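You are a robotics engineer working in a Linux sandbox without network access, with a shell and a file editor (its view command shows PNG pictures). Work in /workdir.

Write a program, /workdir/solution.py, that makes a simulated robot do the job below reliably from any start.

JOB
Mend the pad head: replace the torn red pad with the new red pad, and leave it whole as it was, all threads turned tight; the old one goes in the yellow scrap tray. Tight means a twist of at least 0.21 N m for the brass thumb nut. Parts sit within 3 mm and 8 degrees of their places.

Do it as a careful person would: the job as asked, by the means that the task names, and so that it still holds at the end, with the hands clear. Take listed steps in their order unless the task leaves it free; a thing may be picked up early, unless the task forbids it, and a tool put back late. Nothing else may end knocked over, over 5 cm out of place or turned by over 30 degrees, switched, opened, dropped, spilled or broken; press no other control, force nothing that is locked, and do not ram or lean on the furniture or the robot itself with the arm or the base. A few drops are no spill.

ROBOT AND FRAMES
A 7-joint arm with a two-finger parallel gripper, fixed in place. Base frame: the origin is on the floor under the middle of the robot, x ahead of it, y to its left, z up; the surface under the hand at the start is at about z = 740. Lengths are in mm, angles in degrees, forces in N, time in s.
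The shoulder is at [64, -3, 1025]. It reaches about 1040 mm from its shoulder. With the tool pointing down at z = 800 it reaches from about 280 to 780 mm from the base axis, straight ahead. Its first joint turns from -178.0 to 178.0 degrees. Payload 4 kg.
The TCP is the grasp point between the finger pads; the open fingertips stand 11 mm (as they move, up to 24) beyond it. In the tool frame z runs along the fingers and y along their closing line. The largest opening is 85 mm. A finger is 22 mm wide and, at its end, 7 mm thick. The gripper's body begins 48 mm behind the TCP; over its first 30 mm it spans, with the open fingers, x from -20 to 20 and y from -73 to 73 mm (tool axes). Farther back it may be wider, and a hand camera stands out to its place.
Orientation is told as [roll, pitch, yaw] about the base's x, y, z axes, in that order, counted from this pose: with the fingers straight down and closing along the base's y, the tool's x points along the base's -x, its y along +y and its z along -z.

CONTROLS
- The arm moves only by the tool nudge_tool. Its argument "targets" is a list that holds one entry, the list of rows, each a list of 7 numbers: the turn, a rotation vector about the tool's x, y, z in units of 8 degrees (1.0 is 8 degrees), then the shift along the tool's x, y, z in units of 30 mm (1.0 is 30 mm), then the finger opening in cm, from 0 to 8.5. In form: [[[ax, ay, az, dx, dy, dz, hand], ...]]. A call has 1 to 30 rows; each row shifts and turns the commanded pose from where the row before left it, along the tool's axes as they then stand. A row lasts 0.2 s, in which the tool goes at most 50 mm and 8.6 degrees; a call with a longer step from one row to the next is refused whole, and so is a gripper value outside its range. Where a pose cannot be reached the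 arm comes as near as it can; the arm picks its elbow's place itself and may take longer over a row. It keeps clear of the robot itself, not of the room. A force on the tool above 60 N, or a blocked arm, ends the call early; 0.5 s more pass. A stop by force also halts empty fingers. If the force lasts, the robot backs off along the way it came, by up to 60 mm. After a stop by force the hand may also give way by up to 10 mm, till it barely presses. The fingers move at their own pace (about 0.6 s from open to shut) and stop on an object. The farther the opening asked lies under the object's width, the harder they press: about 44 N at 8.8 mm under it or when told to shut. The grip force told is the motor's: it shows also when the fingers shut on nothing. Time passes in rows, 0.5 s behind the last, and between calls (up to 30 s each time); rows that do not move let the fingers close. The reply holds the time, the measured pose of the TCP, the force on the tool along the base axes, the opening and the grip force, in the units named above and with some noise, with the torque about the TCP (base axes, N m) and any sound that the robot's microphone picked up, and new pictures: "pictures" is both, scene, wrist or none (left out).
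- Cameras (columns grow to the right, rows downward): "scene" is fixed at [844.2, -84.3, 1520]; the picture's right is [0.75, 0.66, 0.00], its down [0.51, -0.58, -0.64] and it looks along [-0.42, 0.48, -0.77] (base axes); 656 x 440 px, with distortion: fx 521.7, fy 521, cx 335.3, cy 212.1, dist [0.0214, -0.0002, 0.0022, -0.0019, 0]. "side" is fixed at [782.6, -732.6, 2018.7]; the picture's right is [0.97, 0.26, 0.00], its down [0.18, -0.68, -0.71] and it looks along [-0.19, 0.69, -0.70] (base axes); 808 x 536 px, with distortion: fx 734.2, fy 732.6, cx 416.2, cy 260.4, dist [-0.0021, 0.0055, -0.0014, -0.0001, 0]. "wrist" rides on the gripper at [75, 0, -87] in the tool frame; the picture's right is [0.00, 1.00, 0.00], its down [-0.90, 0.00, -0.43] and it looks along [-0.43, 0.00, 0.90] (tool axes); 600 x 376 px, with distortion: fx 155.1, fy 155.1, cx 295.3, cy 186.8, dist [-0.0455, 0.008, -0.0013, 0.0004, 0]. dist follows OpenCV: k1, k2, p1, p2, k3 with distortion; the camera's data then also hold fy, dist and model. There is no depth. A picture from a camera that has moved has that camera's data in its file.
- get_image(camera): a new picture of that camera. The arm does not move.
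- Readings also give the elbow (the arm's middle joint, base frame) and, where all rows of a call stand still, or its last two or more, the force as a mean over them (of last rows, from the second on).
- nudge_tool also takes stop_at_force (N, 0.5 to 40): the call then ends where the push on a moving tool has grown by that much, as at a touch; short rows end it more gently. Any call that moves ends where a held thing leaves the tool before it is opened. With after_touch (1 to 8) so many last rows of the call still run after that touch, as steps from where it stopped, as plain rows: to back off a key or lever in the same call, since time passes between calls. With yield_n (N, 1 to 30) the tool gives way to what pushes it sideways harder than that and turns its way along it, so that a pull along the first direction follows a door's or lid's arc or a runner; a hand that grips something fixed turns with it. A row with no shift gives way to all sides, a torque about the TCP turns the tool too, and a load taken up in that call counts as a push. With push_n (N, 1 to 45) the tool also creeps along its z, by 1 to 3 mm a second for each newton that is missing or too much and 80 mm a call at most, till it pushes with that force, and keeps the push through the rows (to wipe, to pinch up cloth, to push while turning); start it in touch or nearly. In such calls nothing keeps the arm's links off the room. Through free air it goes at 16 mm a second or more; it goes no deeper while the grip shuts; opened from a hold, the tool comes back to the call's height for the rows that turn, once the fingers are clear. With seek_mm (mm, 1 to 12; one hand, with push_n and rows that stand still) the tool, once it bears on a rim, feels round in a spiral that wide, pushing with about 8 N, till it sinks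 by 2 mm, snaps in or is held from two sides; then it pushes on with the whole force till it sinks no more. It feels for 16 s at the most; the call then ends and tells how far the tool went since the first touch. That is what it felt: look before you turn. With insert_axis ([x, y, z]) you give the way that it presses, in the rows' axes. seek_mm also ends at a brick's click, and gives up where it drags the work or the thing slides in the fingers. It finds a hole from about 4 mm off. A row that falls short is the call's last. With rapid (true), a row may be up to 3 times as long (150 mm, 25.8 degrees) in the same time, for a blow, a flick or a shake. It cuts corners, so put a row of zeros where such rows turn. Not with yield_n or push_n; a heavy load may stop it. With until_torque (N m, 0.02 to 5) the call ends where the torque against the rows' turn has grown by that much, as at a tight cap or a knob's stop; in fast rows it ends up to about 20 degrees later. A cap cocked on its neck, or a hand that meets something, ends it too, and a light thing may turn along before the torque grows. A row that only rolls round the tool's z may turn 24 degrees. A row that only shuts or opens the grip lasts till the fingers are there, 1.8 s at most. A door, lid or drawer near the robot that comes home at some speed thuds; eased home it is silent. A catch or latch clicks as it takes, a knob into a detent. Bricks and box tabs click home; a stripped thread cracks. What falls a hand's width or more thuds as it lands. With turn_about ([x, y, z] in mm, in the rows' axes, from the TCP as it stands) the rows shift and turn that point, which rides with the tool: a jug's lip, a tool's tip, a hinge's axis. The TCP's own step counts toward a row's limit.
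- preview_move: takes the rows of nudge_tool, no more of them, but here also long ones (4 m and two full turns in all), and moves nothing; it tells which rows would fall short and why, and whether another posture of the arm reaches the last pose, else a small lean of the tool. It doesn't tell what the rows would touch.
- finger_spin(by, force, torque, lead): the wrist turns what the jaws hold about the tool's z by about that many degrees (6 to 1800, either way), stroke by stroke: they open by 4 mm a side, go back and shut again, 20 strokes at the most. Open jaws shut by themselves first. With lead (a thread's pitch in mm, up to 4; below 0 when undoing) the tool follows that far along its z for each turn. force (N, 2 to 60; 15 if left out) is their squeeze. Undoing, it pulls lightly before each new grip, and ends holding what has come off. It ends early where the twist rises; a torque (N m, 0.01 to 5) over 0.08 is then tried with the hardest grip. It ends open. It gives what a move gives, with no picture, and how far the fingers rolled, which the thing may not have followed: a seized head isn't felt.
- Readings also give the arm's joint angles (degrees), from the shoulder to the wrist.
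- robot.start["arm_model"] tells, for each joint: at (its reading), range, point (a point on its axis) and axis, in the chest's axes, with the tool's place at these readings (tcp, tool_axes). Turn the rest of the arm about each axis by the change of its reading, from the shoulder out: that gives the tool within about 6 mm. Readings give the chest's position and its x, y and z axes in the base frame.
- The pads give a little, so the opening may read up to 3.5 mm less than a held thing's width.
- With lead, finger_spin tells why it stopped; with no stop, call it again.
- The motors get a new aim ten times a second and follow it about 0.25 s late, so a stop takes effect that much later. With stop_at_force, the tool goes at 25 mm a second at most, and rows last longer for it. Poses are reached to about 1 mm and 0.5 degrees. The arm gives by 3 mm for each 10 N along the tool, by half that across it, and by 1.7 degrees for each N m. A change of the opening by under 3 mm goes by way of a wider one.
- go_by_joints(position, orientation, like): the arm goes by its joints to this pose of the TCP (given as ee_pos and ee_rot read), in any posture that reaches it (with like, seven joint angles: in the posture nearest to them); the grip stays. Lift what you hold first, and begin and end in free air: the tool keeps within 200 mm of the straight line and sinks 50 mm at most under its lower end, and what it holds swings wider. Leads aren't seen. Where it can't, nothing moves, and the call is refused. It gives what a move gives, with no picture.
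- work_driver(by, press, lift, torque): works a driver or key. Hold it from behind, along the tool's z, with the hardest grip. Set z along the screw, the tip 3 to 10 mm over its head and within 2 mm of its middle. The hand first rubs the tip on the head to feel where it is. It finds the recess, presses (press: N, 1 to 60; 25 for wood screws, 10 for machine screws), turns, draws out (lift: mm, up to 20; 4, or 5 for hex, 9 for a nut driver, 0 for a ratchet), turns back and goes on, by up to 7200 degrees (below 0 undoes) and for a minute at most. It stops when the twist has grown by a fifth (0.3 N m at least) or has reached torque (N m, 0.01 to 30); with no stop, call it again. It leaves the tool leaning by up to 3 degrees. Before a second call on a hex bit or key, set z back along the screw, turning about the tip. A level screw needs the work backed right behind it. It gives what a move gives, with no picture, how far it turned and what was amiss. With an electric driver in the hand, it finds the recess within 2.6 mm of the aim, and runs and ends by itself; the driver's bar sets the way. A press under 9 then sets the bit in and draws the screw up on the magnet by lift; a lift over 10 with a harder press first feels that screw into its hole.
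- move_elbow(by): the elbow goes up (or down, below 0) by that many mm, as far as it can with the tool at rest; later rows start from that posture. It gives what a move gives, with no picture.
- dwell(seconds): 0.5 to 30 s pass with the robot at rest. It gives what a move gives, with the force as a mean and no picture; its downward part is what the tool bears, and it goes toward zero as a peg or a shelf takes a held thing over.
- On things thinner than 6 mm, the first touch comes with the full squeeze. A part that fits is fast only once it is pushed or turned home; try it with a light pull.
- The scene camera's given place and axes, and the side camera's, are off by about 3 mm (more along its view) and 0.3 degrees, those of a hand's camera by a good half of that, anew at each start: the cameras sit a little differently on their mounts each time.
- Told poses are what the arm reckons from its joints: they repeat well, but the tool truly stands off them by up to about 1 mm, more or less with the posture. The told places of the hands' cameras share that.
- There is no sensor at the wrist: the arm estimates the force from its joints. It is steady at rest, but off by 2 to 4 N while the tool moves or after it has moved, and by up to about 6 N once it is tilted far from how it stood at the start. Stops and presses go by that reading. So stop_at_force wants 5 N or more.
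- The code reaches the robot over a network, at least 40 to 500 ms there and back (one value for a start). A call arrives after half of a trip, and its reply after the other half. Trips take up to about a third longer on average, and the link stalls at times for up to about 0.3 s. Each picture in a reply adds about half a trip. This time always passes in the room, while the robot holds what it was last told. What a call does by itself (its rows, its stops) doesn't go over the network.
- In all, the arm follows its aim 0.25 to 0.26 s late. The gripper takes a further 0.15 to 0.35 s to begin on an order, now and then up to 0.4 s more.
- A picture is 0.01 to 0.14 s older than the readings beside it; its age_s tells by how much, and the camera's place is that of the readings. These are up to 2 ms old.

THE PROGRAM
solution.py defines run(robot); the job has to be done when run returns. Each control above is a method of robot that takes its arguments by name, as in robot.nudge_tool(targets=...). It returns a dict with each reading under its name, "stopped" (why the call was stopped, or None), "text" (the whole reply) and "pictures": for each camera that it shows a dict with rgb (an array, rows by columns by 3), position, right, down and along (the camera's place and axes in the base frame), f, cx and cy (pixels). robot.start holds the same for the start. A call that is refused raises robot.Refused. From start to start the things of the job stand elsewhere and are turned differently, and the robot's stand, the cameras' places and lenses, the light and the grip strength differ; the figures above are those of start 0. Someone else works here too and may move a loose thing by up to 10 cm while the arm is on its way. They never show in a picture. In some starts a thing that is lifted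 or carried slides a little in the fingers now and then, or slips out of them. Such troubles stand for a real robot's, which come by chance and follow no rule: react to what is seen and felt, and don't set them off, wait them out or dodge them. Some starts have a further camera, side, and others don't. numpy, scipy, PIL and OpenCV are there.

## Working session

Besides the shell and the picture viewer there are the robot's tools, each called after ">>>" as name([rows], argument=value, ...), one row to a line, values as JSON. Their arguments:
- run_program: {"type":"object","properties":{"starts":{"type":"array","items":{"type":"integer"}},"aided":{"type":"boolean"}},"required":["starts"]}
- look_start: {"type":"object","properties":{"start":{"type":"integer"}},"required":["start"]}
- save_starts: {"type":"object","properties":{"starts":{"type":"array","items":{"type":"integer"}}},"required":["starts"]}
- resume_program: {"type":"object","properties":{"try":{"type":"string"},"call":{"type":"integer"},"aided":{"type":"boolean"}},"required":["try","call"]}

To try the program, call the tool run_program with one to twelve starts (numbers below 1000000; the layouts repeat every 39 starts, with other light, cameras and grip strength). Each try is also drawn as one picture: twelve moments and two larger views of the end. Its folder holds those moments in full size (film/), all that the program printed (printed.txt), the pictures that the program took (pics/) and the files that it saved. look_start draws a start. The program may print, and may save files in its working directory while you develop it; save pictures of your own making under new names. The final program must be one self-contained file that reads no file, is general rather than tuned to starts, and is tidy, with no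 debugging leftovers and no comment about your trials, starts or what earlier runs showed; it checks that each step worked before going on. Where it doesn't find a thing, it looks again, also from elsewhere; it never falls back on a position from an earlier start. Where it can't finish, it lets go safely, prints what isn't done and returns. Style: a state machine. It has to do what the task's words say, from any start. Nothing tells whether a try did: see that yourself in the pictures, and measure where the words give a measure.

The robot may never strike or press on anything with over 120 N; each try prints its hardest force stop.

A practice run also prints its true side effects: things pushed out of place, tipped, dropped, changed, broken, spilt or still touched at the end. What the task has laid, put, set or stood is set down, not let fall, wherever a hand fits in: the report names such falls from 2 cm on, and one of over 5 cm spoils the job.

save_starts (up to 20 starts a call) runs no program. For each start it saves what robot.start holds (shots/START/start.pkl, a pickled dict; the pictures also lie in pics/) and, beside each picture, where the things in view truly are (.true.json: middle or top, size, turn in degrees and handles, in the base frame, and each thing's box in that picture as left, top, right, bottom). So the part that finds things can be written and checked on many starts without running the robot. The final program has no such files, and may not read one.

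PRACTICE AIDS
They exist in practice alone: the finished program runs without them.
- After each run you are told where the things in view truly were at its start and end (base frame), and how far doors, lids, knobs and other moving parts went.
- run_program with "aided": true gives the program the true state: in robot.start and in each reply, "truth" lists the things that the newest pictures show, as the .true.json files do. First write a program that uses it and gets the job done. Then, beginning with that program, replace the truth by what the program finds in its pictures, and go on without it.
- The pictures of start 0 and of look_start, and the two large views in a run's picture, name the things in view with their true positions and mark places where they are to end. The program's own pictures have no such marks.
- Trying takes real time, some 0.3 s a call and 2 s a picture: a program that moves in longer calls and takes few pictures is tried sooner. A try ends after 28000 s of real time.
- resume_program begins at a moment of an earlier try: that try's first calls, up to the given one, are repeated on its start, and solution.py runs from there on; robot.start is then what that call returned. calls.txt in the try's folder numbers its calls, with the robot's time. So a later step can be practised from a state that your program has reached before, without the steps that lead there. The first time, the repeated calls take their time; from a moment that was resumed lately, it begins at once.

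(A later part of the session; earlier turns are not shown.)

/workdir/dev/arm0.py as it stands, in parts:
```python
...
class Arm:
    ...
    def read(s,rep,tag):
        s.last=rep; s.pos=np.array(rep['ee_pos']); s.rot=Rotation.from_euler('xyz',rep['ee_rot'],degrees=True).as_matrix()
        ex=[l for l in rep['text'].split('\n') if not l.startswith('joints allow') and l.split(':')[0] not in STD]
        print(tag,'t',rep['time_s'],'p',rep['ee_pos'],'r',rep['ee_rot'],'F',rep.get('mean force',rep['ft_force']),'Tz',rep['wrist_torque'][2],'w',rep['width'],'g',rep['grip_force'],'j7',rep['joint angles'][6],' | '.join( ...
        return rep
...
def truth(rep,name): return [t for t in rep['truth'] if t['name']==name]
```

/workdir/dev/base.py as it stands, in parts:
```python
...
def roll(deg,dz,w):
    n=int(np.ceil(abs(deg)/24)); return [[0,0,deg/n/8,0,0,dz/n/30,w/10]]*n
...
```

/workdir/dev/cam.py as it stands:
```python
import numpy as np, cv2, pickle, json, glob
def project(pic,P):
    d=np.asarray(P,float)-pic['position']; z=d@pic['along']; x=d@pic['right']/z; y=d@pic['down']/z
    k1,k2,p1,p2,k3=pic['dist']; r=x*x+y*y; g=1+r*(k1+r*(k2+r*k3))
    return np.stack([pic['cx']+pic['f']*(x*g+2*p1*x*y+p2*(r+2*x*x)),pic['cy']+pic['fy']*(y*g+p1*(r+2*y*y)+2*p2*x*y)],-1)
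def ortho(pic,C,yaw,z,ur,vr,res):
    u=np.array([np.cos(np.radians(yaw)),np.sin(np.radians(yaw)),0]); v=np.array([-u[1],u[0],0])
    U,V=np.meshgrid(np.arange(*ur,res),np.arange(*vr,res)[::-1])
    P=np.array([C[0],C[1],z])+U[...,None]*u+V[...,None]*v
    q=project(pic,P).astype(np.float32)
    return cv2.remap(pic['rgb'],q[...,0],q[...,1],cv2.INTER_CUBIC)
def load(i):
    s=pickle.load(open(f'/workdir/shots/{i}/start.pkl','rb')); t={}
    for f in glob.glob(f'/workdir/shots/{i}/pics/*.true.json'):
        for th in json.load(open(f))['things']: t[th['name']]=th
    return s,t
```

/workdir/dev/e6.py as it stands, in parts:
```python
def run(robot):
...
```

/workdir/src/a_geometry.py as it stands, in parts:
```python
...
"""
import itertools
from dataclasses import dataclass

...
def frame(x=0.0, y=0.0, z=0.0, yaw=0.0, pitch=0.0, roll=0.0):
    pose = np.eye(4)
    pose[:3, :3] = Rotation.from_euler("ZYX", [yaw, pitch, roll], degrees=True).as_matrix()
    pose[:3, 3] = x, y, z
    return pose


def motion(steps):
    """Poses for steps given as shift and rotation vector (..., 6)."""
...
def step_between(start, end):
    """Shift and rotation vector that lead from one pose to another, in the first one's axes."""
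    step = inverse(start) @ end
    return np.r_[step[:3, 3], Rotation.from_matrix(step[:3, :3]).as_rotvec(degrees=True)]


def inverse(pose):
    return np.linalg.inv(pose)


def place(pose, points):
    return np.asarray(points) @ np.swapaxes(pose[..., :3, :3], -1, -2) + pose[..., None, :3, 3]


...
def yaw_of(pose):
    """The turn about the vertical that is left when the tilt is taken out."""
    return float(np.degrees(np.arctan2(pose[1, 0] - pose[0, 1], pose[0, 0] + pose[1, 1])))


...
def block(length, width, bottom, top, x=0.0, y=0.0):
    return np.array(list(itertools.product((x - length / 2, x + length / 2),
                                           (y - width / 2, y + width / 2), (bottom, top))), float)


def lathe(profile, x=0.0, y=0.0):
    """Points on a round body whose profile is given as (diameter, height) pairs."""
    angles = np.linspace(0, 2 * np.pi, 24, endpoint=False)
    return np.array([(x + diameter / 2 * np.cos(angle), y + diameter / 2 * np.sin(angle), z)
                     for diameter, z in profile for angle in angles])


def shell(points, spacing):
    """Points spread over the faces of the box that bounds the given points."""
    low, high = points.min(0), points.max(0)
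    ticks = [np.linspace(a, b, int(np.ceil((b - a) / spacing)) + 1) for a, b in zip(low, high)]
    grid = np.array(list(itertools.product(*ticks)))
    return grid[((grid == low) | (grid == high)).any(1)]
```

View /workdir/pics/z.jpg

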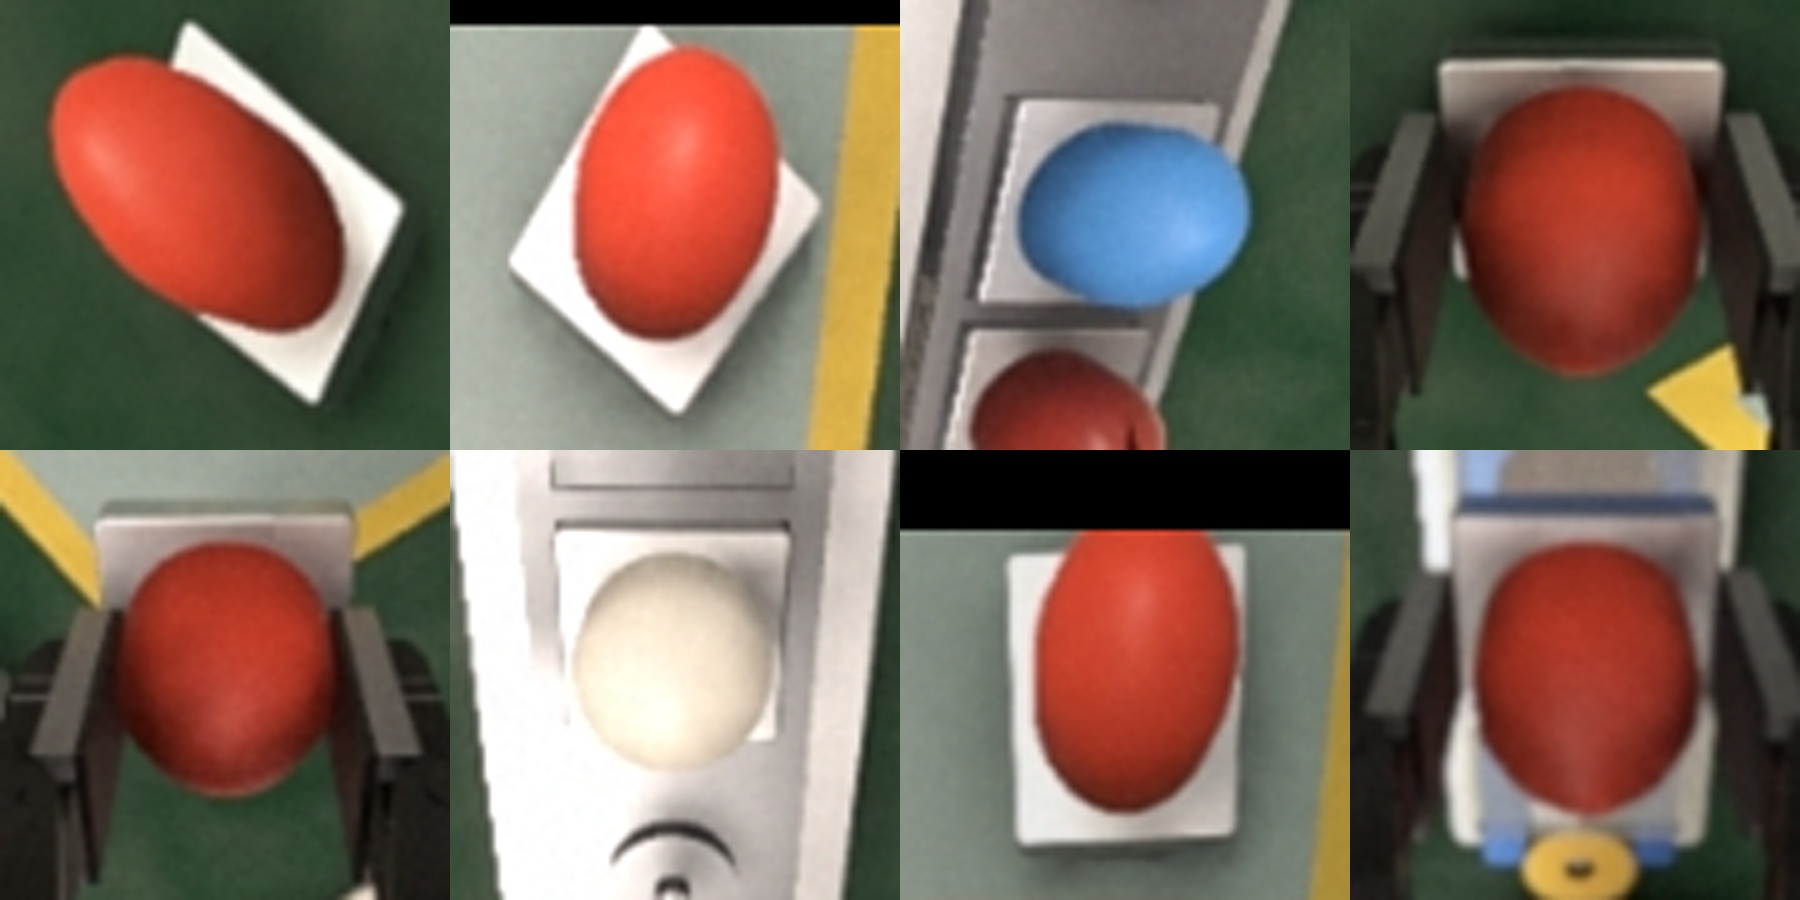

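```bash
cd /workdir && cat > src/b_shapes.py <<'EOF'


# ---------------------------------------------------------------- the things of the job

GREEN, RED, YELLOW, BLUE, PALE, OTHER, UNSEEN = range(7)
BRIGHT, DARK = (1, 0, 0), (-0.3, -0.3, -0.4)
REDDISH, BLUISH = (1, -1, 0), (-1, 0, 1)

TABLE_GUESS = 740.0
STUDS = (-105.0, 105.0)
POCKETS = (-48.0, 0.0, 48.0)
PAD_SEAT, PLATE_SEAT, PLATE_TOP, THREAD_START = 22.0, 31.0, 40.0, 48.0
LEAD = 1.25


@dataclass
class Patch:
    """A convex body of one colour; other colours in `also` may show on or before it."""
    points: np.ndarray
    colour: int
    also: tuple = ()
    weight: float = 1.0


@dataclass
class Outline:
    """A convex body that stands out in a mix of R, G and B; without one it only hides others."""
    points: np.ndarray
    mix: tuple = None


@dataclass
class Grip:
    """A way to hold a part: its width there, and the fingertips' height over its underside."""
    width: float
    tips: float
    squares: bool = True


@dataclass
class Shape:
    patches: list
    outlines: list
    bodies: list
    grips: tuple = ()
    symmetry: int = 2


DOME = lathe([(33.0, 9), (34.0, 12), (33.0, 18), (30.0, 25), (25.0, 32), (18.0, 38), (10.0, 41.8),
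              (1.0, 43)])
PAD = Shape(
    patches=[Patch(DOME, RED, weight=2), Patch(block(42, 42, 5, 9), PALE, (RED,))],
    outlines=[Outline(DOME, REDDISH), Outline(block(42, 42, 9, 9), BRIGHT)],
    bodies=[block(42, 42, 0, 9), block(32, 32, 9, 30), block(22, 22, 30, 43)],
    grips=(Grip(42, 3.8), Grip(34, 12.0, squares=False)), symmetry=4)

NUT = Shape(
    patches=[Patch(lathe([(30, 2), (30, 16)]), YELLOW)],
    outlines=[Outline(lathe([(29, 16)]), BRIGHT), Outline(lathe([(8.5, 16)]), DARK)],
    bodies=[block(28, 28, 0, 16)],
    grips=(Grip(30, 3.5),), symmetry=24)

PLATE = Shape(
    patches=[Patch(block(55, 56, 0, 9, x), BLUE) for x in (-95.5, 95.5)]
    + [Patch(block(136, 10, 3, 12, y=y), BLUE, weight=0.5) for y in (-23, 23)],
    outlines=[Outline(block(246, 56, 9, 9), BLUISH)]
    + [Outline(lathe([(9.5, 9)], x), (1, 0, -1)) for x in STUDS]
    + [Outline(lathe([(36, 12)], x), (1, 0, -1)) for x in POCKETS],
    bodies=[block(246, 56, 0, 12)],
    grips=(Grip(56, 1.5),))

COVER = Shape(
    patches=[Patch(block(150, 56, 0, 32), PALE, (OTHER,))],
    outlines=[Outline(block(150, 56, 0, 32), BRIGHT)],
    bodies=[block(150, 56, 0, 32)],
    grips=(Grip(56, 12.0),))

FIXTURE = block(295, 87, 0, 9)
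HEAD = Shape(
    patches=[Patch(lathe([(30, 44), (30, 56)], x), YELLOW) for x in STUDS]
    + [Patch(block(48, 56, 31, 40, x), BLUE, (YELLOW,)) for x in (-99, 99)]
    + [Patch(FIXTURE, PALE, (BLUE, YELLOW, RED, OTHER), weight=2)],
    outlines=[Outline(block(295, 87, 9, 9), BRIGHT), Outline(block(254, 64, 9, 40)),
              Outline(block(152, 58, 40, 74))]
    + [Outline(lathe([(29, 56)], x), BRIGHT) for x in STUDS]
    + [Outline(lathe([(8.5, 9)], x, y), DARK) for x in (-137, 137) for y in (-31.5, 31.5)],
    bodies=[FIXTURE, block(250, 60, 9, 22)] + [block(8, 8, 22, 53, x) for x in STUDS])

TRAY_FLOOR = 4.0
TRAY = Shape(
    patches=[Patch(np.vstack([block(128, 98, 0, 0), block(140, 110, 40, 40)]), YELLOW)],
    outlines=[],
    bodies=[block(10, 112, 0, 40, x=x) for x in (-66, 66)]
    + [block(142, 10, 0, 40, y=y) for y in (-51, 51)])

LEAFLET = Shape(
    patches=[Patch(place(frame(roll=63), block(420, 297, 0, 0, y=148.5)), PALE,
                   (BLUE, YELLOW, RED))],
    outlines=[],
    bodies=[block(424, 270 - z, z, z + 15, y=135) for z in range(0, 265, 15)], symmetry=1)


class Thing:
    """A thing on the table, where it was last seen and where it belongs."""

    def __init__(self, name, shape, pose=None):
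        self.name, self.shape, self.pose = name, shape, pose
        self.seat = pose
        self.skin = np.vstack([shell(body, 12) for body in shape.bodies])

    def gap_to(self, points):
        """The least distance of the points from the thing; below zero if one is inside."""
        local = place(inverse(self.pose), points)
        gaps = []
        for body in self.shape.bodies:
            beyond = np.maximum(body.min(0) - local, local - body.max(0))
            gaps.append(np.linalg.norm(np.maximum(beyond, 0), axis=-1) + np.minimum(beyond.max(-1), 0))
        return float(np.min(gaps))

    def twins(self, pose):
        """All poses that look like the given one."""
        count = self.shape.symmetry
        return [pose @ frame(yaw=360 * k / count) for k in range(count)]

    def twin_near(self, pose, other):
        return max(self.twins(pose), key=lambda twin: np.trace(twin[:3, :3].T @ other[:3, :3]))
EOF
cat > src/c_vision.py <<'EOF'


# ---------------------------------------------------------------- seeing

def is_green(rgb):
    red, green, blue = np.moveaxis(rgb, -1, 0)
    return (green > 1.13 * red) & (green > 1.05 * blue) & (green > 22)


def white_balance(rgb):
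    """Gains that give the table top the same green in every camera."""
    rgb = rgb.astype(np.float32)
    table = rgb[is_green(rgb) & (rgb[..., 1] > 30)]
    return np.array([49, 71, 50]) / np.median(table, axis=0) if len(table) > 500 else np.ones(3)


def colour_classes(raw, gains):
    raw = cv2.GaussianBlur(raw, (0, 0), 0.6)
    rgb = raw * gains
    red, green, blue = np.moveaxis(np.where(raw.max(-1, keepdims=True) > 250, raw, rgb), -1, 0)
    glare = raw[..., 0] > 245
    return np.select(
        [is_green(rgb),
         (red > 1.7 * green) & (red > 1.7 * blue) & (red > 35),
         (blue < np.where(glare, 0.82, 0.62) * np.minimum(red, green)) & (red > 40),
         (red < 0.66 * blue) & (blue > 45),
         rgb.max(-1) < 62,
         blue > 0.79 * red],
        [GREEN, RED, YELLOW, BLUE, UNSEEN, PALE], OTHER).astype(np.uint8)


def sample(image, pixels):
    """The image's values at pixels of any array shape; zero outside of it."""
    flat = np.clip(pixels.reshape(-1, 2), -9, 9999).astype(np.float32)
    grid = np.resize(flat, (len(flat) // 1024 + 1, 1024, 2))
    values = cv2.remap(image, grid, None, cv2.INTER_LINEAR)
    return values.ravel()[:len(flat)].reshape(pixels.shape[:-1])


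class View:
    """One picture, freed of distortion, with its camera and the colour class of each pixel."""

    def __init__(self, picture, gains, correction):
        self.focal = np.array([picture["f"], picture.get("fy", picture["f"])])
        self.centre = np.array([picture["cx"], picture["cy"]])
        matrix = np.vstack([np.column_stack([np.diag(self.focal), self.centre]), (0, 0, 1)])
        raw = np.asarray(picture["rgb"], np.float32)
        maps = cv2.initUndistortRectifyMap(matrix, np.array(picture.get("dist", [0.0] * 5)), None,
                                           matrix, raw.shape[1::-1], cv2.CV_32FC1)
        raw = cv2.remap(raw, *maps, cv2.INTER_CUBIC)
        self.rgb = (raw * gains).astype(np.float32)
        self.classes = colour_classes(raw, gains)
        self.hidden = np.zeros(self.classes.shape, np.uint8)
        self.camera = np.eye(4)
        self.camera[:3] = np.column_stack([picture[k] for k in ("right", "down", "along", "position")])
        self.camera = self.camera @ correction

    def project(self, points, correction=None):
        camera = self.camera if correction is None else self.camera @ correction
        local = (points - camera[:3, 3]) @ camera[:3, :3]
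        return self.centre + self.focal * local[..., :2] / np.maximum(local[..., 2:], 5.0)

    def paint(self, image, points, value):
        hull = cv2.convexHull(np.round(self.project(points) * 8).astype(np.int32))
        cv2.fillConvexPoly(image, hull, value, shift=3)

    def hide(self, points):
        self.paint(self.hidden, points, 1)
        self.paint(self.classes, points, UNSEEN)

    def shows(self, points):
        """The share of the points that lie in the picture and not behind the robot."""
        return float(sample(np.float32(self.classes != UNSEEN), self.project(points)).mean())


class Finder:
    """Rates poses of a shape by the colours that it would cover, and searches for the best.

    Pixels that the known other things account for neither count for a pose nor against it.
    """

    COMPASS = np.array([np.cos(np.radians(np.arange(7, 360, 22.5))),
                        np.sin(np.radians(np.arange(7, 360, 22.5)))])
    RINGS, SHARES, HALO = np.array([0.35, 0.68, 0.92]), np.array([0.28, 0.38, 0.34]), 1.12

    def __init__(self, shape, views, others):
        self.shape, self.views = shape, views
        self.random = np.random.default_rng(0)
        self.evidence = []
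        for view in views:
            expected = np.full_like(view.classes, UNSEEN)
            drawn = [(place(thing.pose, patch.points), patch.colour)
                     for thing in others for patch in thing.shape.patches]
            for points, colour in sorted(drawn, key=lambda item: item[0][:, 2].max()):
                view.paint(expected, points, colour)
            self.evidence.append([self._weigh(view.classes, expected, patch) for patch in shape.patches])

    @staticmethod
    def _weigh(classes, expected, patch):
        own = classes == patch.colour
        taken = cv2.dilate(np.uint8(expected == patch.colour), np.ones((3, 3), np.uint8)) > 0
        wrong = ~own & ~np.isin(classes, patch.also + (UNSEEN,))
        return cv2.GaussianBlur(np.float32(own & ~taken) - np.float32(wrong), (0, 0), 0.8)

    def rate(self, poses):
        """About 1 where the shape fills an area of its colours, 0 or less where it doesn't."""
        total = np.zeros(len(poses))
        for view, maps in zip(self.views, self.evidence):
            for patch, evidence in zip(self.shape.patches, maps):
                pixels = view.project(place(poses, patch.points))
                corners = np.take_along_axis(pixels, (pixels @ self.COMPASS).argmax(1)[..., None], 1)
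                middle = (corners.min(1, keepdims=True) + corners.max(1, keepdims=True)) / 2
                first = corners - middle
                second = np.roll(first, -1, axis=1)
                areas = np.abs(first[..., 0] * second[..., 1] - first[..., 1] * second[..., 0]) + 1e-6
                rim = np.stack([first + (second - first) * share for share in (0.1, 0.5, 0.9)])
                inside = sum(share * sample(evidence, middle + ring * rim)
                             for ring, share in zip(self.RINGS, self.SHARES))
                beyond = np.maximum(sample(evidence, middle + self.HALO * rim), 0)
                total += patch.weight * ((inside - 0.6 * beyond).mean(0) * areas).sum(1) / areas.sum(1)
        return total / (len(self.views) * sum(patch.weight for patch in self.shape.patches))

    def quality(self, pose):
        """The rating of a pose, counted over those views that can show it."""
        points = place(pose, np.vstack([patch.points for patch in self.shape.patches]))
        shown = sum(view.shows(points) for view in self.views)
        return float(self.rate(pose[None])[0]) * len(self.views) / max(shown, 0.4 * len(self.views))

    def polish(self, poses, tumbled):
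        """Improves on the given poses by ever smaller random steps."""
        pivot = frame(*np.vstack(self.shape.bodies).mean(0))
        spread = np.array([7, 7, 4, 9, 9, 12.0] if tumbled else [9, 9, 0, 0, 0, 12.0])
        for shrink in 0.78 ** np.arange(12):
            steps = self.random.normal(size=(200, 6)) * spread * shrink * self.random.random((200, 1))
            parents = poses[self.random.integers(len(poses), size=200)]
            poses = np.concatenate([poses, parents @ pivot @ motion(2 * steps) @ inverse(pivot)])
            poses = poses[np.argsort(-self.rate(poses))[:10]]
        return poses[0]

    def search(self, spots, table, tumbled=False):
        """The best pose over the given spots (x, y): upright on the table, or lying anyhow."""
        key = self.shape.patches[0].points.mean(0)
        heights = np.arange(8, 90, 14) if tumbled else key[2:]
        anchors = np.vstack([np.column_stack([spots, np.full(len(spots), table + height)])
                             for height in heights])
        votes = sum(sample(maps[0], view.project(anchors)) for view, maps in zip(self.views, self.evidence))
        odds = np.maximum(votes, 1e-3) ** 2
        anchors = self.random.choice(anchors, 5000, p=odds / odds.sum())
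        poses = motion(np.outer(self.random.uniform(-180, 180, len(anchors)), [0, 0, 0, 0, 0, 1]))
        if tumbled:
            leans = self.random.choice([5, 25, 90], (len(poses), 1))
            poses = poses @ motion(self.random.normal(size=(len(poses), 6)) * leans * [0, 0, 0, 1, 1, 0])
        poses[:, :3, 3] = anchors - poses[:, :3, :3] @ key
        poses = poses[np.argsort(-self.rate(poses))]
        found = []
        while len(poses) and len(found) < 4:
            near = np.linalg.norm(poses[:, :3, 3] - poses[0, :3, 3], axis=1) < 50
            found.append(self.polish(poses[near][:10], tumbled))
            poses = poses[~near]
        return max(found, key=self.quality)


def outline_points(view, shape, pose):
    """For each outline, its visible points in the shape's frame and their normals in the picture."""
    for outline in shape.outlines:
        if outline.mix is None:
            continue
        world = place(pose, outline.points)
        covered = view.hidden.copy()
        for other in shape.outlines:
            solid = np.ptp(other.points[:, 2]) > 0
            if solid and place(pose, other.points)[:, 2].mean() > world[:, 2].mean():
                view.paint(covered, place(pose, other.points), 1)
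        covered[[0, -1]] = covered[:, [0, -1]] = 1
        clear = np.float32(cv2.dilate(covered, np.ones((5, 5), np.uint8)) == 0)
        pixels = view.project(world)
        ring = cv2.convexHull(np.float32(pixels), returnPoints=False)[:, 0]
        ring = np.r_[ring, ring[0]]
        sides = np.diff(pixels[ring], axis=0)
        lengths = np.linalg.norm(sides, axis=1) + 1e-9
        marks = np.r_[0, np.cumsum(lengths)]
        stations = np.linspace(0, marks[-1], int(np.clip(marks[-1] / 2, 12, 160)), endpoint=False)
        side = np.searchsorted(marks, stations, side="right") - 1
        points = np.column_stack([np.interp(stations, marks, axis) for axis in outline.points[ring].T])
        normals = sides[side, ::-1] * (1, -1) / lengths[side, None]
        keep = sample(clear, view.project(place(pose, points))) > 0.99
        yield outline, points[keep], normals[keep]


def match_edges(view, shape, pose, span):
    """Pairs outline points with the best edge within `span` pixels across the outline.

    Gives the points, their normals, the edges' pixels and whether each edge is distinct.
    """
    offsets = np.arange(-span - 1.5, span + 1.51, 0.5)
    matches = []
    for outline, points, normals in outline_points(view, shape, pose):
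        pixels = view.project(place(pose, points))
        image = view.rgb @ np.float32(outline.mix)
        across = pixels[:, None] + offsets[:, None] * normals[:, None]
        profile = sum(sample(image, across + k * normals[:, None, ::-1] * (1, -1)) for k in (-1, 0, 1)) / 3
        drop = profile[:, :-4] - profile[:, 4:]
        best = (drop[:, 1:-1] * np.exp(-0.5 * (offsets[3:-3] / span) ** 2)).argmax(1) + 1
        before, peak, after = (drop[np.arange(len(drop)), best + k] for k in (-1, 0, 1))
        fine = np.clip(0.25 * (after - before) / np.maximum(2 * peak - before - after, 1e-3), -0.5, 0.5)
        edges = pixels + (offsets[best + 2] + fine)[:, None] * normals
        matches.append((points, normals, edges, (peak > 9) & (peak >= np.maximum(before, after))))
    return [np.concatenate(column) for column in zip(*matches)]


def fit_edges(shape, views, pose, freedom, camera_freedom=(0,) * 6, spans=(6, 4, 2.5, 1.5)):
    """Moves a pose, within about `freedom` (shifts and turns), till its outlines lie on edges.

    Gives the pose, the share of the outline that found an edge, and the cameras' correction.
    """
    scale = np.r_[freedom, camera_freedom, 0.2]
    free = scale > 0
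    state = np.zeros(free.sum())

    def unpack(values):
        full = np.zeros(len(scale))
        full[free] = values * scale[free]
        return pose @ motion(full[:6]), motion(full[6:12]), full[12]

    def misses(values):
        moved, correction, swell = unpack(values)
        return np.concatenate([
            (((view.project(place(moved, points), correction) - edges) * normals).sum(1) + swell)[distinct]
            for view, (points, normals, edges, distinct) in zip(views, matches)])

    for span in spans:
        matches = [match_edges(view.corrected(unpack(state)[1]), shape, unpack(state)[0], span)
                   for view in views]
        for tolerance in (span / 2, span / 4):
            weights = 1.5 / np.sqrt(1 + (misses(state) / tolerance) ** 2)
            state = least_squares(lambda values: np.r_[weights * misses(values), values], state,
                                  method="lm", max_nfev=60).x
    support = (np.abs(misses(state)) < 1).sum() / max(sum(len(match[0]) for match in matches), 20)
    return unpack(state)[0], float(support), unpack(state)[1]
EOF
python3 - <<'EOF'
import re
p='/workdir/src/c_vision.py'; s=open(p).read()
s=s.replace('''    def project(self, points, correction=None):
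        camera = self.camera if correction is None else self.camera @ correction
        local = (points - camera[:3, 3]) @ camera[:3, :3]
''','''    def corrected(self, correction):
        view = copy.copy(self)
        view.camera = self.camera @ correction
        return view

    def project(self, points):
        local = (points - self.camera[:3, 3]) @ self.camera[:3, :3]
''').replace("view.project(place(moved, points), correction)","view.corrected(correction).project(place(moved, points))")
s=s.replace("def __init__(self, picture, gains, correction):","def __init__(self, picture, gains):").replace("        self.camera = self.camera @ correction\n\n    def corrected","\n    def corrected")
open(p,'w').write(s)
p='/workdir/src/a_geometry.py'; s=open(p).read().replace("import itertools\n","import copy\nimport itertools\n"); open(p,'w').write(s)
EOF
cat > dev/lib.py <<'EOF'
import sys,glob,time,pickle,json
sys.path.insert(0,'/workdir/dev')
from cam import load
for _f in sorted(glob.glob('/workdir/src/[a-y]_*.py')): exec(compile(open(_f).read(),_f,'exec'))
np.set_printoptions(precision=2,suppress=True,linewidth=200)
_G={}
def gains(s,cam='wrist'):
    if (s,cam) not in _G: _G[s,cam]=white_balance(load(s)[0]['pictures'][cam]['rgb'])
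    return _G[s,cam]
def pv(run,name,cam='wrist'):
    p=pickle.load(open(f'/workdir/runs/{run}/{name}.pkl','rb')); v=View(p,gains(int(run.split('start')[1]),cam)); v.pic=p
    v.hand=np.eye(4); v.hand[:3,3]=p['tcp']; v.hand[:3,:3]=p['R'] if p['R'][2,2]>0 else p['R']@np.diag([-1,1,-1])
    v.truth={}
    for t in p['truth'] or []: v.truth.setdefault(t['name'],[]).append(t)
    if cam=='wrist' and 'finger_blocks' in globals():
        for b in finger_blocks(p['width']): v.hide(place(v.hand,b))
    return v
def tpose(t):
    if 'top' in t: return frame(t['top'][0],t['top'][1],740,t['yaw'])
    return frame(t['centre'][0],t['centre'][1],t['foot_top_z'][0],t['yaw'])
PAL=np.array([[0,110,0],[0,0,255],[0,220,255],[255,80,0],[230,230,230],[60,90,130],[0,0,0]],np.uint8)
def draw(v,items,k=1,classes=False,edges=True):
    im=PAL[v.classes] if classes else np.clip(v.rgb[...,::-1],0,255).astype(np.uint8)
    im=cv2.resize(im,None,fx=k,fy=k,interpolation=cv2.INTER_CUBIC).copy()
    for shape,pose in items:
        if edges and shape.outlines:
            pts,n,e,ok=match_edges(v,shape,pose,1.5)
            for q,o in zip((v.project(place(pose,pts))+.5)*k-.5,ok): cv2.circle(im,tuple(np.round(q*8).astype(int).tolist()),8,(255,0,255) if o else (255,255,0),-1,cv2.LINE_AA,3)
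        else:
            for p in shape.patches:
                cv2.polylines(im,[cv2.convexHull(np.round(((v.project(place(pose,p.points))+.5)*k-.5)*8).astype(np.int32))],True,(255,0,255),1,cv2.LINE_AA,3)
    return im
def crop(im,c,r):
    c=np.round(c).astype(int); B=cv2.copyMakeBorder(im,2*r,2*r,2*r,2*r,0); c=np.clip(c,-r,np.array(im.shape[1::-1])+r); return B[c[1]+r:c[1]+3*r,c[0]+r:c[0]+3*r]
def sheet(ims,cols,out='/workdir/pics/z.jpg'):
    h=max(i.shape[0] for i in ims); w=max(i.shape[1] for i in ims)
    ims=[cv2.copyMakeBorder(i,0,h-i.shape[0],0,w-i.shape[1],0) for i in ims]
    while len(ims)%cols: ims.append(ims[0]*0)
    cv2.imwrite(out,np.vstack([np.hstack(ims[k:k+cols]) for k in range(0,len(ims),cols)]))
EOF
cat > dev/t1.py <<'EOF'
from lib import *
ims=[]
for r,n in [('007_start1','v0'),('007_start12','v1'),('007_start3','c1'),('007_start4','c1'),('006_start0','d4'),('006_start0','d3'),('006_start0','d19'),('007_start6','v3')]:
    ims.append(draw(pv(r,n),[],0.8,True))
for i,c in [(0,'scene'),(5,'scene'),(12,'scene'),(9,'side')]:
    p=load(i)[0]['pictures'][c]; v=View(p,white_balance(p['rgb'])); ims.append(draw(v,[],480/p['rgb'].shape[1],True))
sheet(ims,4)
EOF
cd dev && python3 t1.py
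```

```text
(no output)
```

View /workdir/pics/z.jpg

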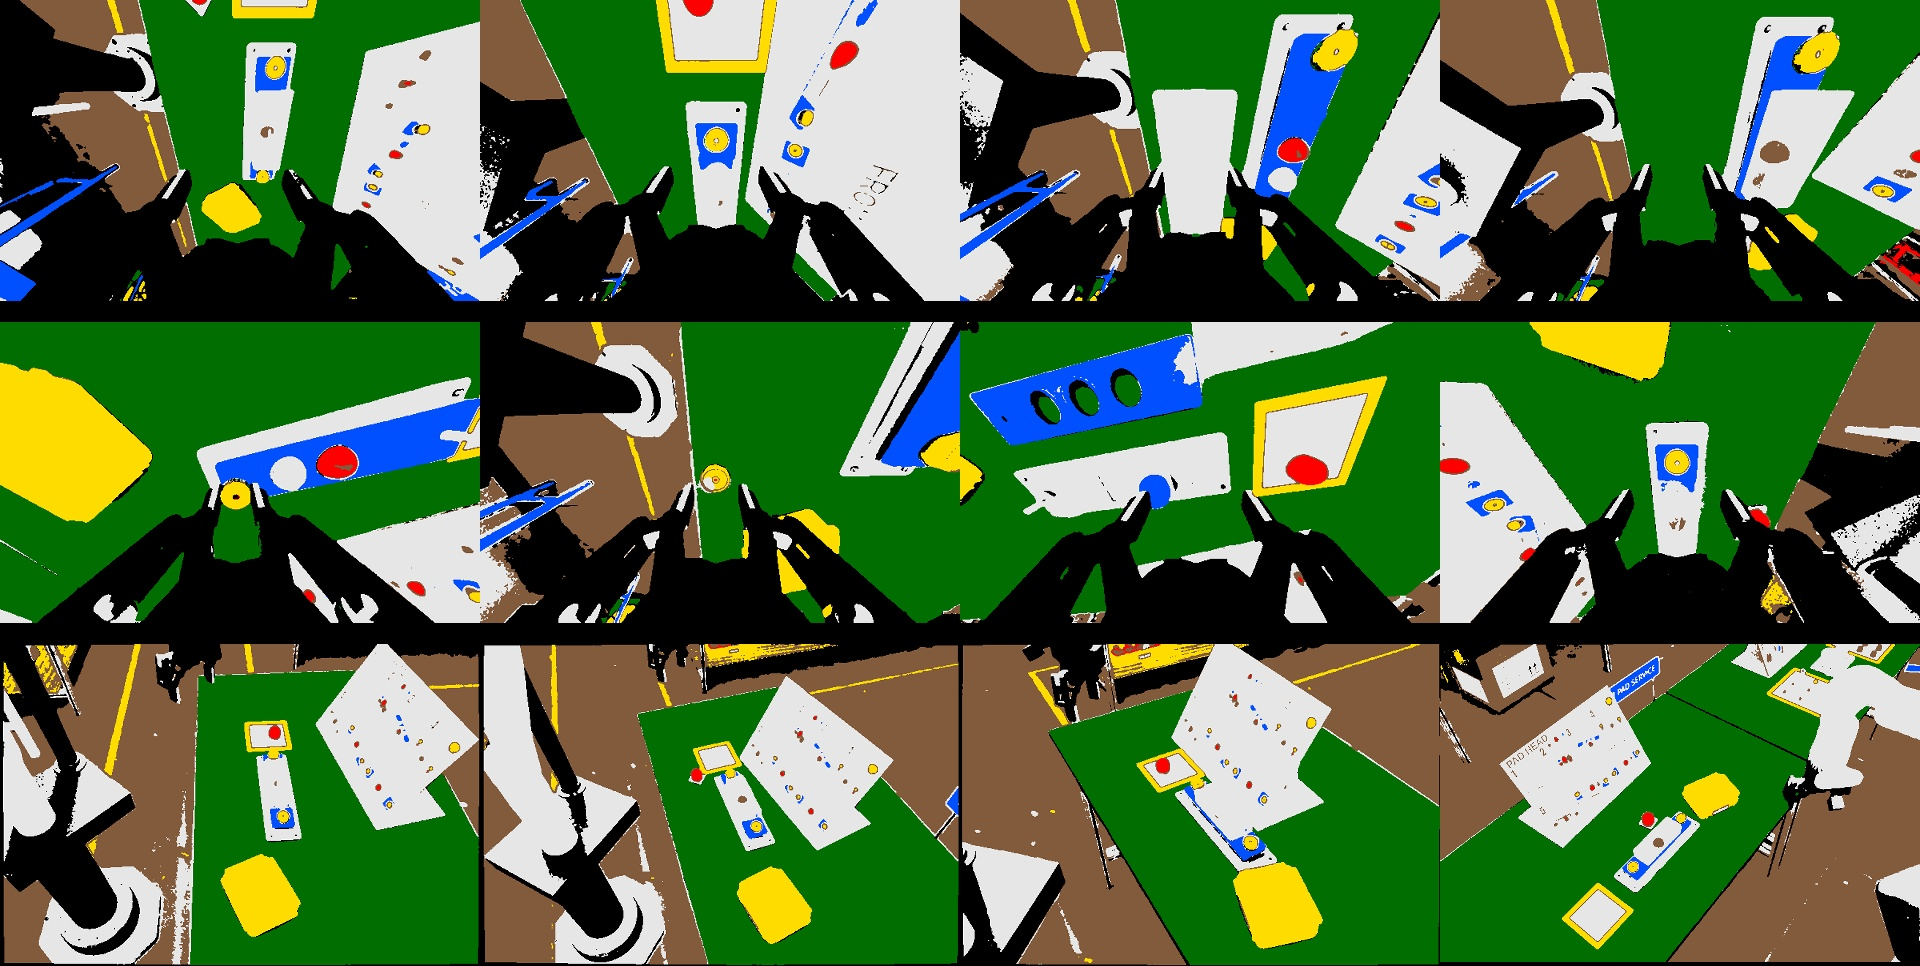

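```bash
cd /workdir && python3 - <<'EOF'
p='/workdir/src/b_shapes.py'; s=open(p).read()
s=s.replace("[Patch(lathe([(30, 2), (30, 16)]), YELLOW)]","[Patch(lathe([(30, 2), (30, 16)]), YELLOW, (PALE,))]")
s=s.replace("Patch(block(55, 56, 0, 9, x), BLUE)","Patch(block(55, 56, 0, 9, x), BLUE, (PALE,))").replace("BLUE, weight=0.5)","BLUE, (PALE,), 0.5)")
s=s.replace("x), BLUE, (YELLOW,))","x), BLUE, (YELLOW, PALE))").replace("(30, 56)], x), YELLOW)","(30, 56)], x), YELLOW, (PALE,))")
open(p,'w').write(s)
EOF
cat > dev/t2.py <<'EOF'
from lib import *
spots=np.array([(x,y) for x in np.arange(-300,1000,10.) for y in np.arange(-1000,1000,10.) if 280<np.hypot(x,y)<1000])
ims=[]
for i in map(int,sys.argv[1:]) if len(sys.argv)>1 else range(39):
    s,t=load(i); views=[View(p,white_balance(p['rgb'])) for p in s['pictures'].values()]
    t0=time.time(); known=[]; out=f'{i} n{len(views)}'
    for name,shape,tn in [('tray',TRAY,'yellow scrap tray'),('head',HEAD,'dust cover'),('leaf',LEAFLET,None),('pad',PAD,'new red pad')]:
        f=Finder(shape,views,known); p=f.search(spots,740); known.append(Thing(name,shape,p))
        out+=f' | {name} q{f.quality(p):.2f}'
        if tn in t:
            T=tpose(t[tn]); per=360/shape.symmetry; out+=f' d{np.linalg.norm((T-p)[:2,3]):.0f} a{(yaw_of(p)-yaw_of(T)+per/2)%per-per/2:.0f}'
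        elif tn is None: out+=f' {step_between(frame(*t["dust cover"]["centre"][:2],740,-45),p)[[0,1,5]].round()}'
    print(out,f'{time.time()-t0:.1f}s',flush=True)
    ims.append(draw(views[0],[(k.shape,k.pose) for k in known],480/views[0].rgb.shape[1],edges=False))
sheet(ims[:16],4)
EOF
cd dev && python3 t2.py
```

```text
0 n3 | tray q0.96 d3 a-7 | head q0.46 d1 a0 | leaf q1.11 [-76. 204.  14.] | pad q0.39 d3 a-34 2.3s
1 n3 | tray q0.96 d2 a1 | head q0.41 d1 a1 | leaf q1.21 [ 69. 210.  10.] | pad q0.45 d3 a-3 2.4s
2 n3 | tray q0.84 d14 a0 | head q0.38 d4 a0 | leaf q1.00 [ 34. 188.  -2.] | pad q0.32 d2 a43 2.7s
3 n3 | tray q0.96 d5 a-6 | head q0.55 d3 a-0 | leaf q1.22 [ 19. 192.  10.] | pad q0.54 d4 a-9 2.3s
4 n3 | tray q0.91 d6 a-1 | head q0.50 d4 a0 | leaf q1.00 [-132.  184.  -13.] | pad q0.49 d3 a-25 2.3s
5 n3 | tray q0.77 d5 a-6 | head q0.23 d4 a-1 | leaf q0.93 [ -8. 120.  10.] | pad q0.17 d5 a-3 2.8s
6 n3 | tray q0.94 d3 a4 | head q0.43 d4 a0 | leaf q1.20 [-26. 392. 167.] | pad q0.49 d3 a0 2.3s
7 n3 | tray q0.95 d1 a-6 | head q0.42 d2 a1 | leaf q1.09 [-93. 202.  -6.] | pad q0.44 d2 a-5 2.3s
8 n3 | tray q0.99 d3 a0 | head q0.52 d3 a-0 | leaf q1.00 [-20. 146. -18.] | pad q0.59 d2 a-3 2.4s
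9 n3 | tray q0.88 d2 a3 | head q0.48 d1 a-0 | leaf q1.20 [ 53. 246.   1.] | pad q0.40 d1 a5 2.4s
10 n3 | tray q0.83 d2 a2 | head q0.46 d2 a-0 | leaf q0.81 [ 31. 315. 156.] | pad q0.48 d3 a-5 2.3s
11 n3 | tray q0.94 d7 a9 | head q0.40 d0 a-0 | leaf q0.94 [-204.  304. -120.] | pad q0.30 d2 a-7 2.4s
12 n3 | tray q0.37 d8 a11 | head q0.46 d2 a-0 | leaf q1.20 [-163.   90.   -0.] | pad q0.41 d1 a-17 2.2s
13 n3 | tray q0.95 d0 a-2 | head q0.39 d1 a-0 | leaf q0.96 [-111.  105.   12.] | pad q0.35 d2 a-28 2.3s
14 n3 | tray q1.03 d4 a1 | head q0.43 d3 a-0 | leaf q0.92 [-38. 187.  -1.] | pad q0.50 d1 a0 2.2s
15 n3 | tray q1.05 d2 a-3 | head q0.36 d4 a0 | leaf q1.14 [  4. 152.  13.] | pad q0.45 d2 a2 2.3s
16 n3 | tray q0.99 d4 a3 | head q0.48 d2 a-0 | leaf q1.05 [-137.   93.   -2.] | pad q0.58 d2 a-0 2.3s
17 n3 | tray q0.70 d5 a5 | head q0.39 d2 a-0 | leaf q0.96 [-101.  180.   18.] | pad q0.29 d2 a-18 2.4s
18 n3 | tray q0.83 d8 a-1 | head q0.35 d5 a-0 | leaf q1.20 [ 75. 173.  10.] | pad q0.28 d2 a-5 2.3s
19 n3 | tray q0.99 d2 a1 | head q0.41 d4 a0 | leaf q1.04 [ 14. 161.  -2.] | pad q0.56 d4 a5 2.3s
20 n3 | tray q0.94 d3 a-4 | head q0.50 d2 a-0 | leaf q1.19 [-52. 207.  22.] | pad q0.40 d2 a-1 2.3s
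21 n3 | tray q0.83 d4 a-1 | head q0.46 d4 a-0 | leaf q1.11 [ 65. 339. 157.] | pad q0.21 d4 a-5 2.7s
22 n3 | tray q0.89 d5 a-7 | head q0.48 d1 a-0 | leaf q0.84 [-21. 387. 144.] | pad q0.53 d1 a2 2.3s
23 n3 | tray q0.92 d1 a5 | head q0.46 d3 a0 | leaf q0.86 [104. 224.  15.] | pad q0.53 d3 a-4 2.3s
24 n3 | tray q0.87 d1 a-1 | head q0.47 d2 a-0 | leaf q1.08 [-94. 148.  -2.] | pad q0.49 d2 a-4 2.3s
25 n3 | tray q0.94 d3 a0 | head q0.39 d2 a0 | leaf q1.11 [ 84. 188.  19.] | pad q0.41 d2 a12 2.3s
26 n3 | tray q0.76 d3 a11 | head q0.50 d1 a0 | leaf q0.88 [-111.  137.   19.] | pad q0.46 d1 a-7 2.3s
27 n3 | tray q0.97 d4 a6 | head q0.53 d2 a0 | leaf q1.04 [-13. 220.  -8.] | pad q0.60 d1 a0 2.3s
28 n3 | tray q0.93 d8 a3 | head q0.38 d6 a-1 | leaf q0.85 [-12. 128.   1.] | pad q0.38 d4 a-21 2.5s
29 n3 | tray q0.94 d7 a12 | head q0.46 d3 a-0 | leaf q0.91 [ 22. 203.  -9.] | pad q0.55 d2 a-3 2.4s
30 n3 | tray q0.89 d1 a-1 | head q0.52 d5 a-0 | leaf q1.20 [ 76. 160.  20.] | pad q0.55 d3 a-6 2.4s
31 n3 | tray q0.91 d10 a1 | head q0.33 d2 a-1 | leaf q1.14 [ 14. 176.  16.] | pad q0.36 d2 a-2 2.3s
32 n3 | tray q0.82 d4 a0 | head q0.38 d2 a1 | leaf q0.92 [-117.  158.   10.] | pad q0.45 d3 a6 2.3s
33 n3 | tray q0.87 d3 a-2 | head q0.44 d1 a-1 | leaf q0.98 [  18.  316. -129.] | pad q0.35 d4 a-7 2.3s
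34 n3 | tray q0.90 d2 a10 | head q0.40 d4 a0 | leaf q1.01 [ 14. 271. 158.] | pad q0.27 d3 a-0 2.7s
35 n3 | tray q1.10 d4 a7 | head q0.50 d2 a-0 | leaf q1.13 [-143.   91.    5.] | pad q0.49 d1 a7 2.4s
36 n3 | tray q0.84 d3 a-5 | head q0.47 d3 a0 | leaf q1.12 [-81. 145.  12.] | pad q0.35 d5 a-4 2.3s
37 n3 | tray q0.90 d2 a-6 | head q0.45 d4 a-0 | leaf q1.00 [ 53. 194.  21.] | pad q0.55 d4 a2 2.3s
38 n3 | tray q1.02 d6 a10 | head q0.45 d2 a0 | leaf q1.06 [ 85. 395. 169.] | pad q0.43 d2 a-0 2.3s
```

```bash
cd /workdir && python3 - <<'EOF'
p='/workdir/src/b_shapes.py'; s=open(p).read()
a=s.index("LEAFLET = Shape("); b=s.index("class Thing")
s=s[:a]+'''LEAFLET = Shape(
    patches=[Patch(np.vstack([block(420, 0, 0, 0, y=y), block(420, 0, 265, 265)]), PALE,
                   (BLUE, YELLOW, RED)) for y in (-135, 135)],
    outlines=[],
    bodies=[block(424, 270 - z, z, z + 15) for z in range(0, 265, 15)])


'''+s[b:]
open(p,'w').write(s)
EOF
cat > dev/t3.py <<'EOF'
from lib import *
spots=np.array([(x,y) for x in np.arange(-300,1000,10.) for y in np.arange(-1000,1000,10.) if 280<np.hypot(x,y)<1100])
ims=[]
for i in range(1,13):
    s,t=load(i); views=[pv(f'007_start{i}',n) for n in('v0','v2')]+[View(p,white_balance(p['rgb'])) for p in s['pictures'].values()][:1]
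    t0=time.time(); known=[]; out=f'{i} n{len(views)}'
    for name,shape,tn in [('tray',TRAY,'yellow scrap tray'),('head',HEAD,'dust cover'),('leaf',LEAFLET,None),('pad',PAD,'new red pad')]:
        f=Finder(shape,views,known); p=f.search(spots,740); known.append(Thing(name,shape,p))
        out+=f' | {name} q{f.quality(p):.2f}'
        if tn in t:
            T=tpose(t[tn]); per=360/shape.symmetry; out+=f' d{np.linalg.norm((T-p)[:2,3]):.0f} a{(yaw_of(p)-yaw_of(T)+per/2)%per-per/2:.0f}'
            if name=='tray': known[-1].pose=T
        elif tn is None: out+=f' {step_between(frame(*t["dust cover"]["centre"][:2],740,-45),p)[[0,1,5]].round()}'
    print(out,f'{time.time()-t0:.1f}s',flush=True)
    if i in (2,6,11): ims+=[draw(v,[(k.shape,k.pose) for k in known],600/v.rgb.shape[1],edges=False) for v in views]
sheet(ims,3)
EOF
cd dev && python3 t3.py
```

```text
1 n3 | tray q0.91 d3 a-1 | head q0.49 d1 a-0 | leaf q0.61 [ 92. 335.  80.] | pad q0.61 d6 a0 3.1s
2 n3 | tray q1.11 d6 a-6 | head q0.36 d4 a-0 | leaf q0.53 [1030. -449. -120.] | pad q0.39 d14 a35 3.0s
3 n3 | tray q0.95 d7 a-9 | head q0.55 d3 a0 | leaf q0.64 [  7. 318.   7.] | pad q0.53 d5 a-5 3.0s
4 n3 | tray q0.78 d7 a3 | head q0.49 d2 a0 | leaf q0.50 [-90. 322. -16.] | pad q0.45 d6 a-25 2.9s
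5 n3 | tray q1.03 d3 a2 | head q0.35 d3 a-0 | leaf q0.63 [ 47. 124.  51.] | pad q0.28 d1 a3 2.9s
6 n3 | tray q1.04 d1 a0 | head q0.50 d1 a-0 | leaf q0.61 [-40. 353.   9.] | pad q0.54 d3 a8 2.9s
7 n3 | tray q0.94 d4 a-2 | head q0.51 d1 a-0 | leaf q0.61 [ 25. 361.  76.] | pad q0.58 d3 a1 3.0s
8 n3 | tray q1.00 d1 a1 | head q0.56 d2 a-0 | leaf q0.56 [-15. 219. 133.] | pad q0.59 d1 a1 3.0s
9 n3 | tray q1.06 d4 a6 | head q0.50 d0 a-1 | leaf q0.64 [ 118.  328. -119.] | pad q0.65 d1 a-1 2.8s
10 n3 | tray q0.94 d2 a2 | head q0.51 d1 a-1 | leaf q0.65 [ 40. 190.  33.] | pad q0.55 d5 a-2 2.9s
11 n3 | tray q0.96 d8 a5 | head q0.48 d1 a0 | leaf q0.58 [-136.  203.  -33.] | pad q0.50 d3 a5 3.0s
12 n3 | tray q1.07 d4 a-4 | head q0.54 d3 a-0 | leaf q0.68 [-183.  159.  160.] | pad q0.44 d2 a-17 3.1s
```

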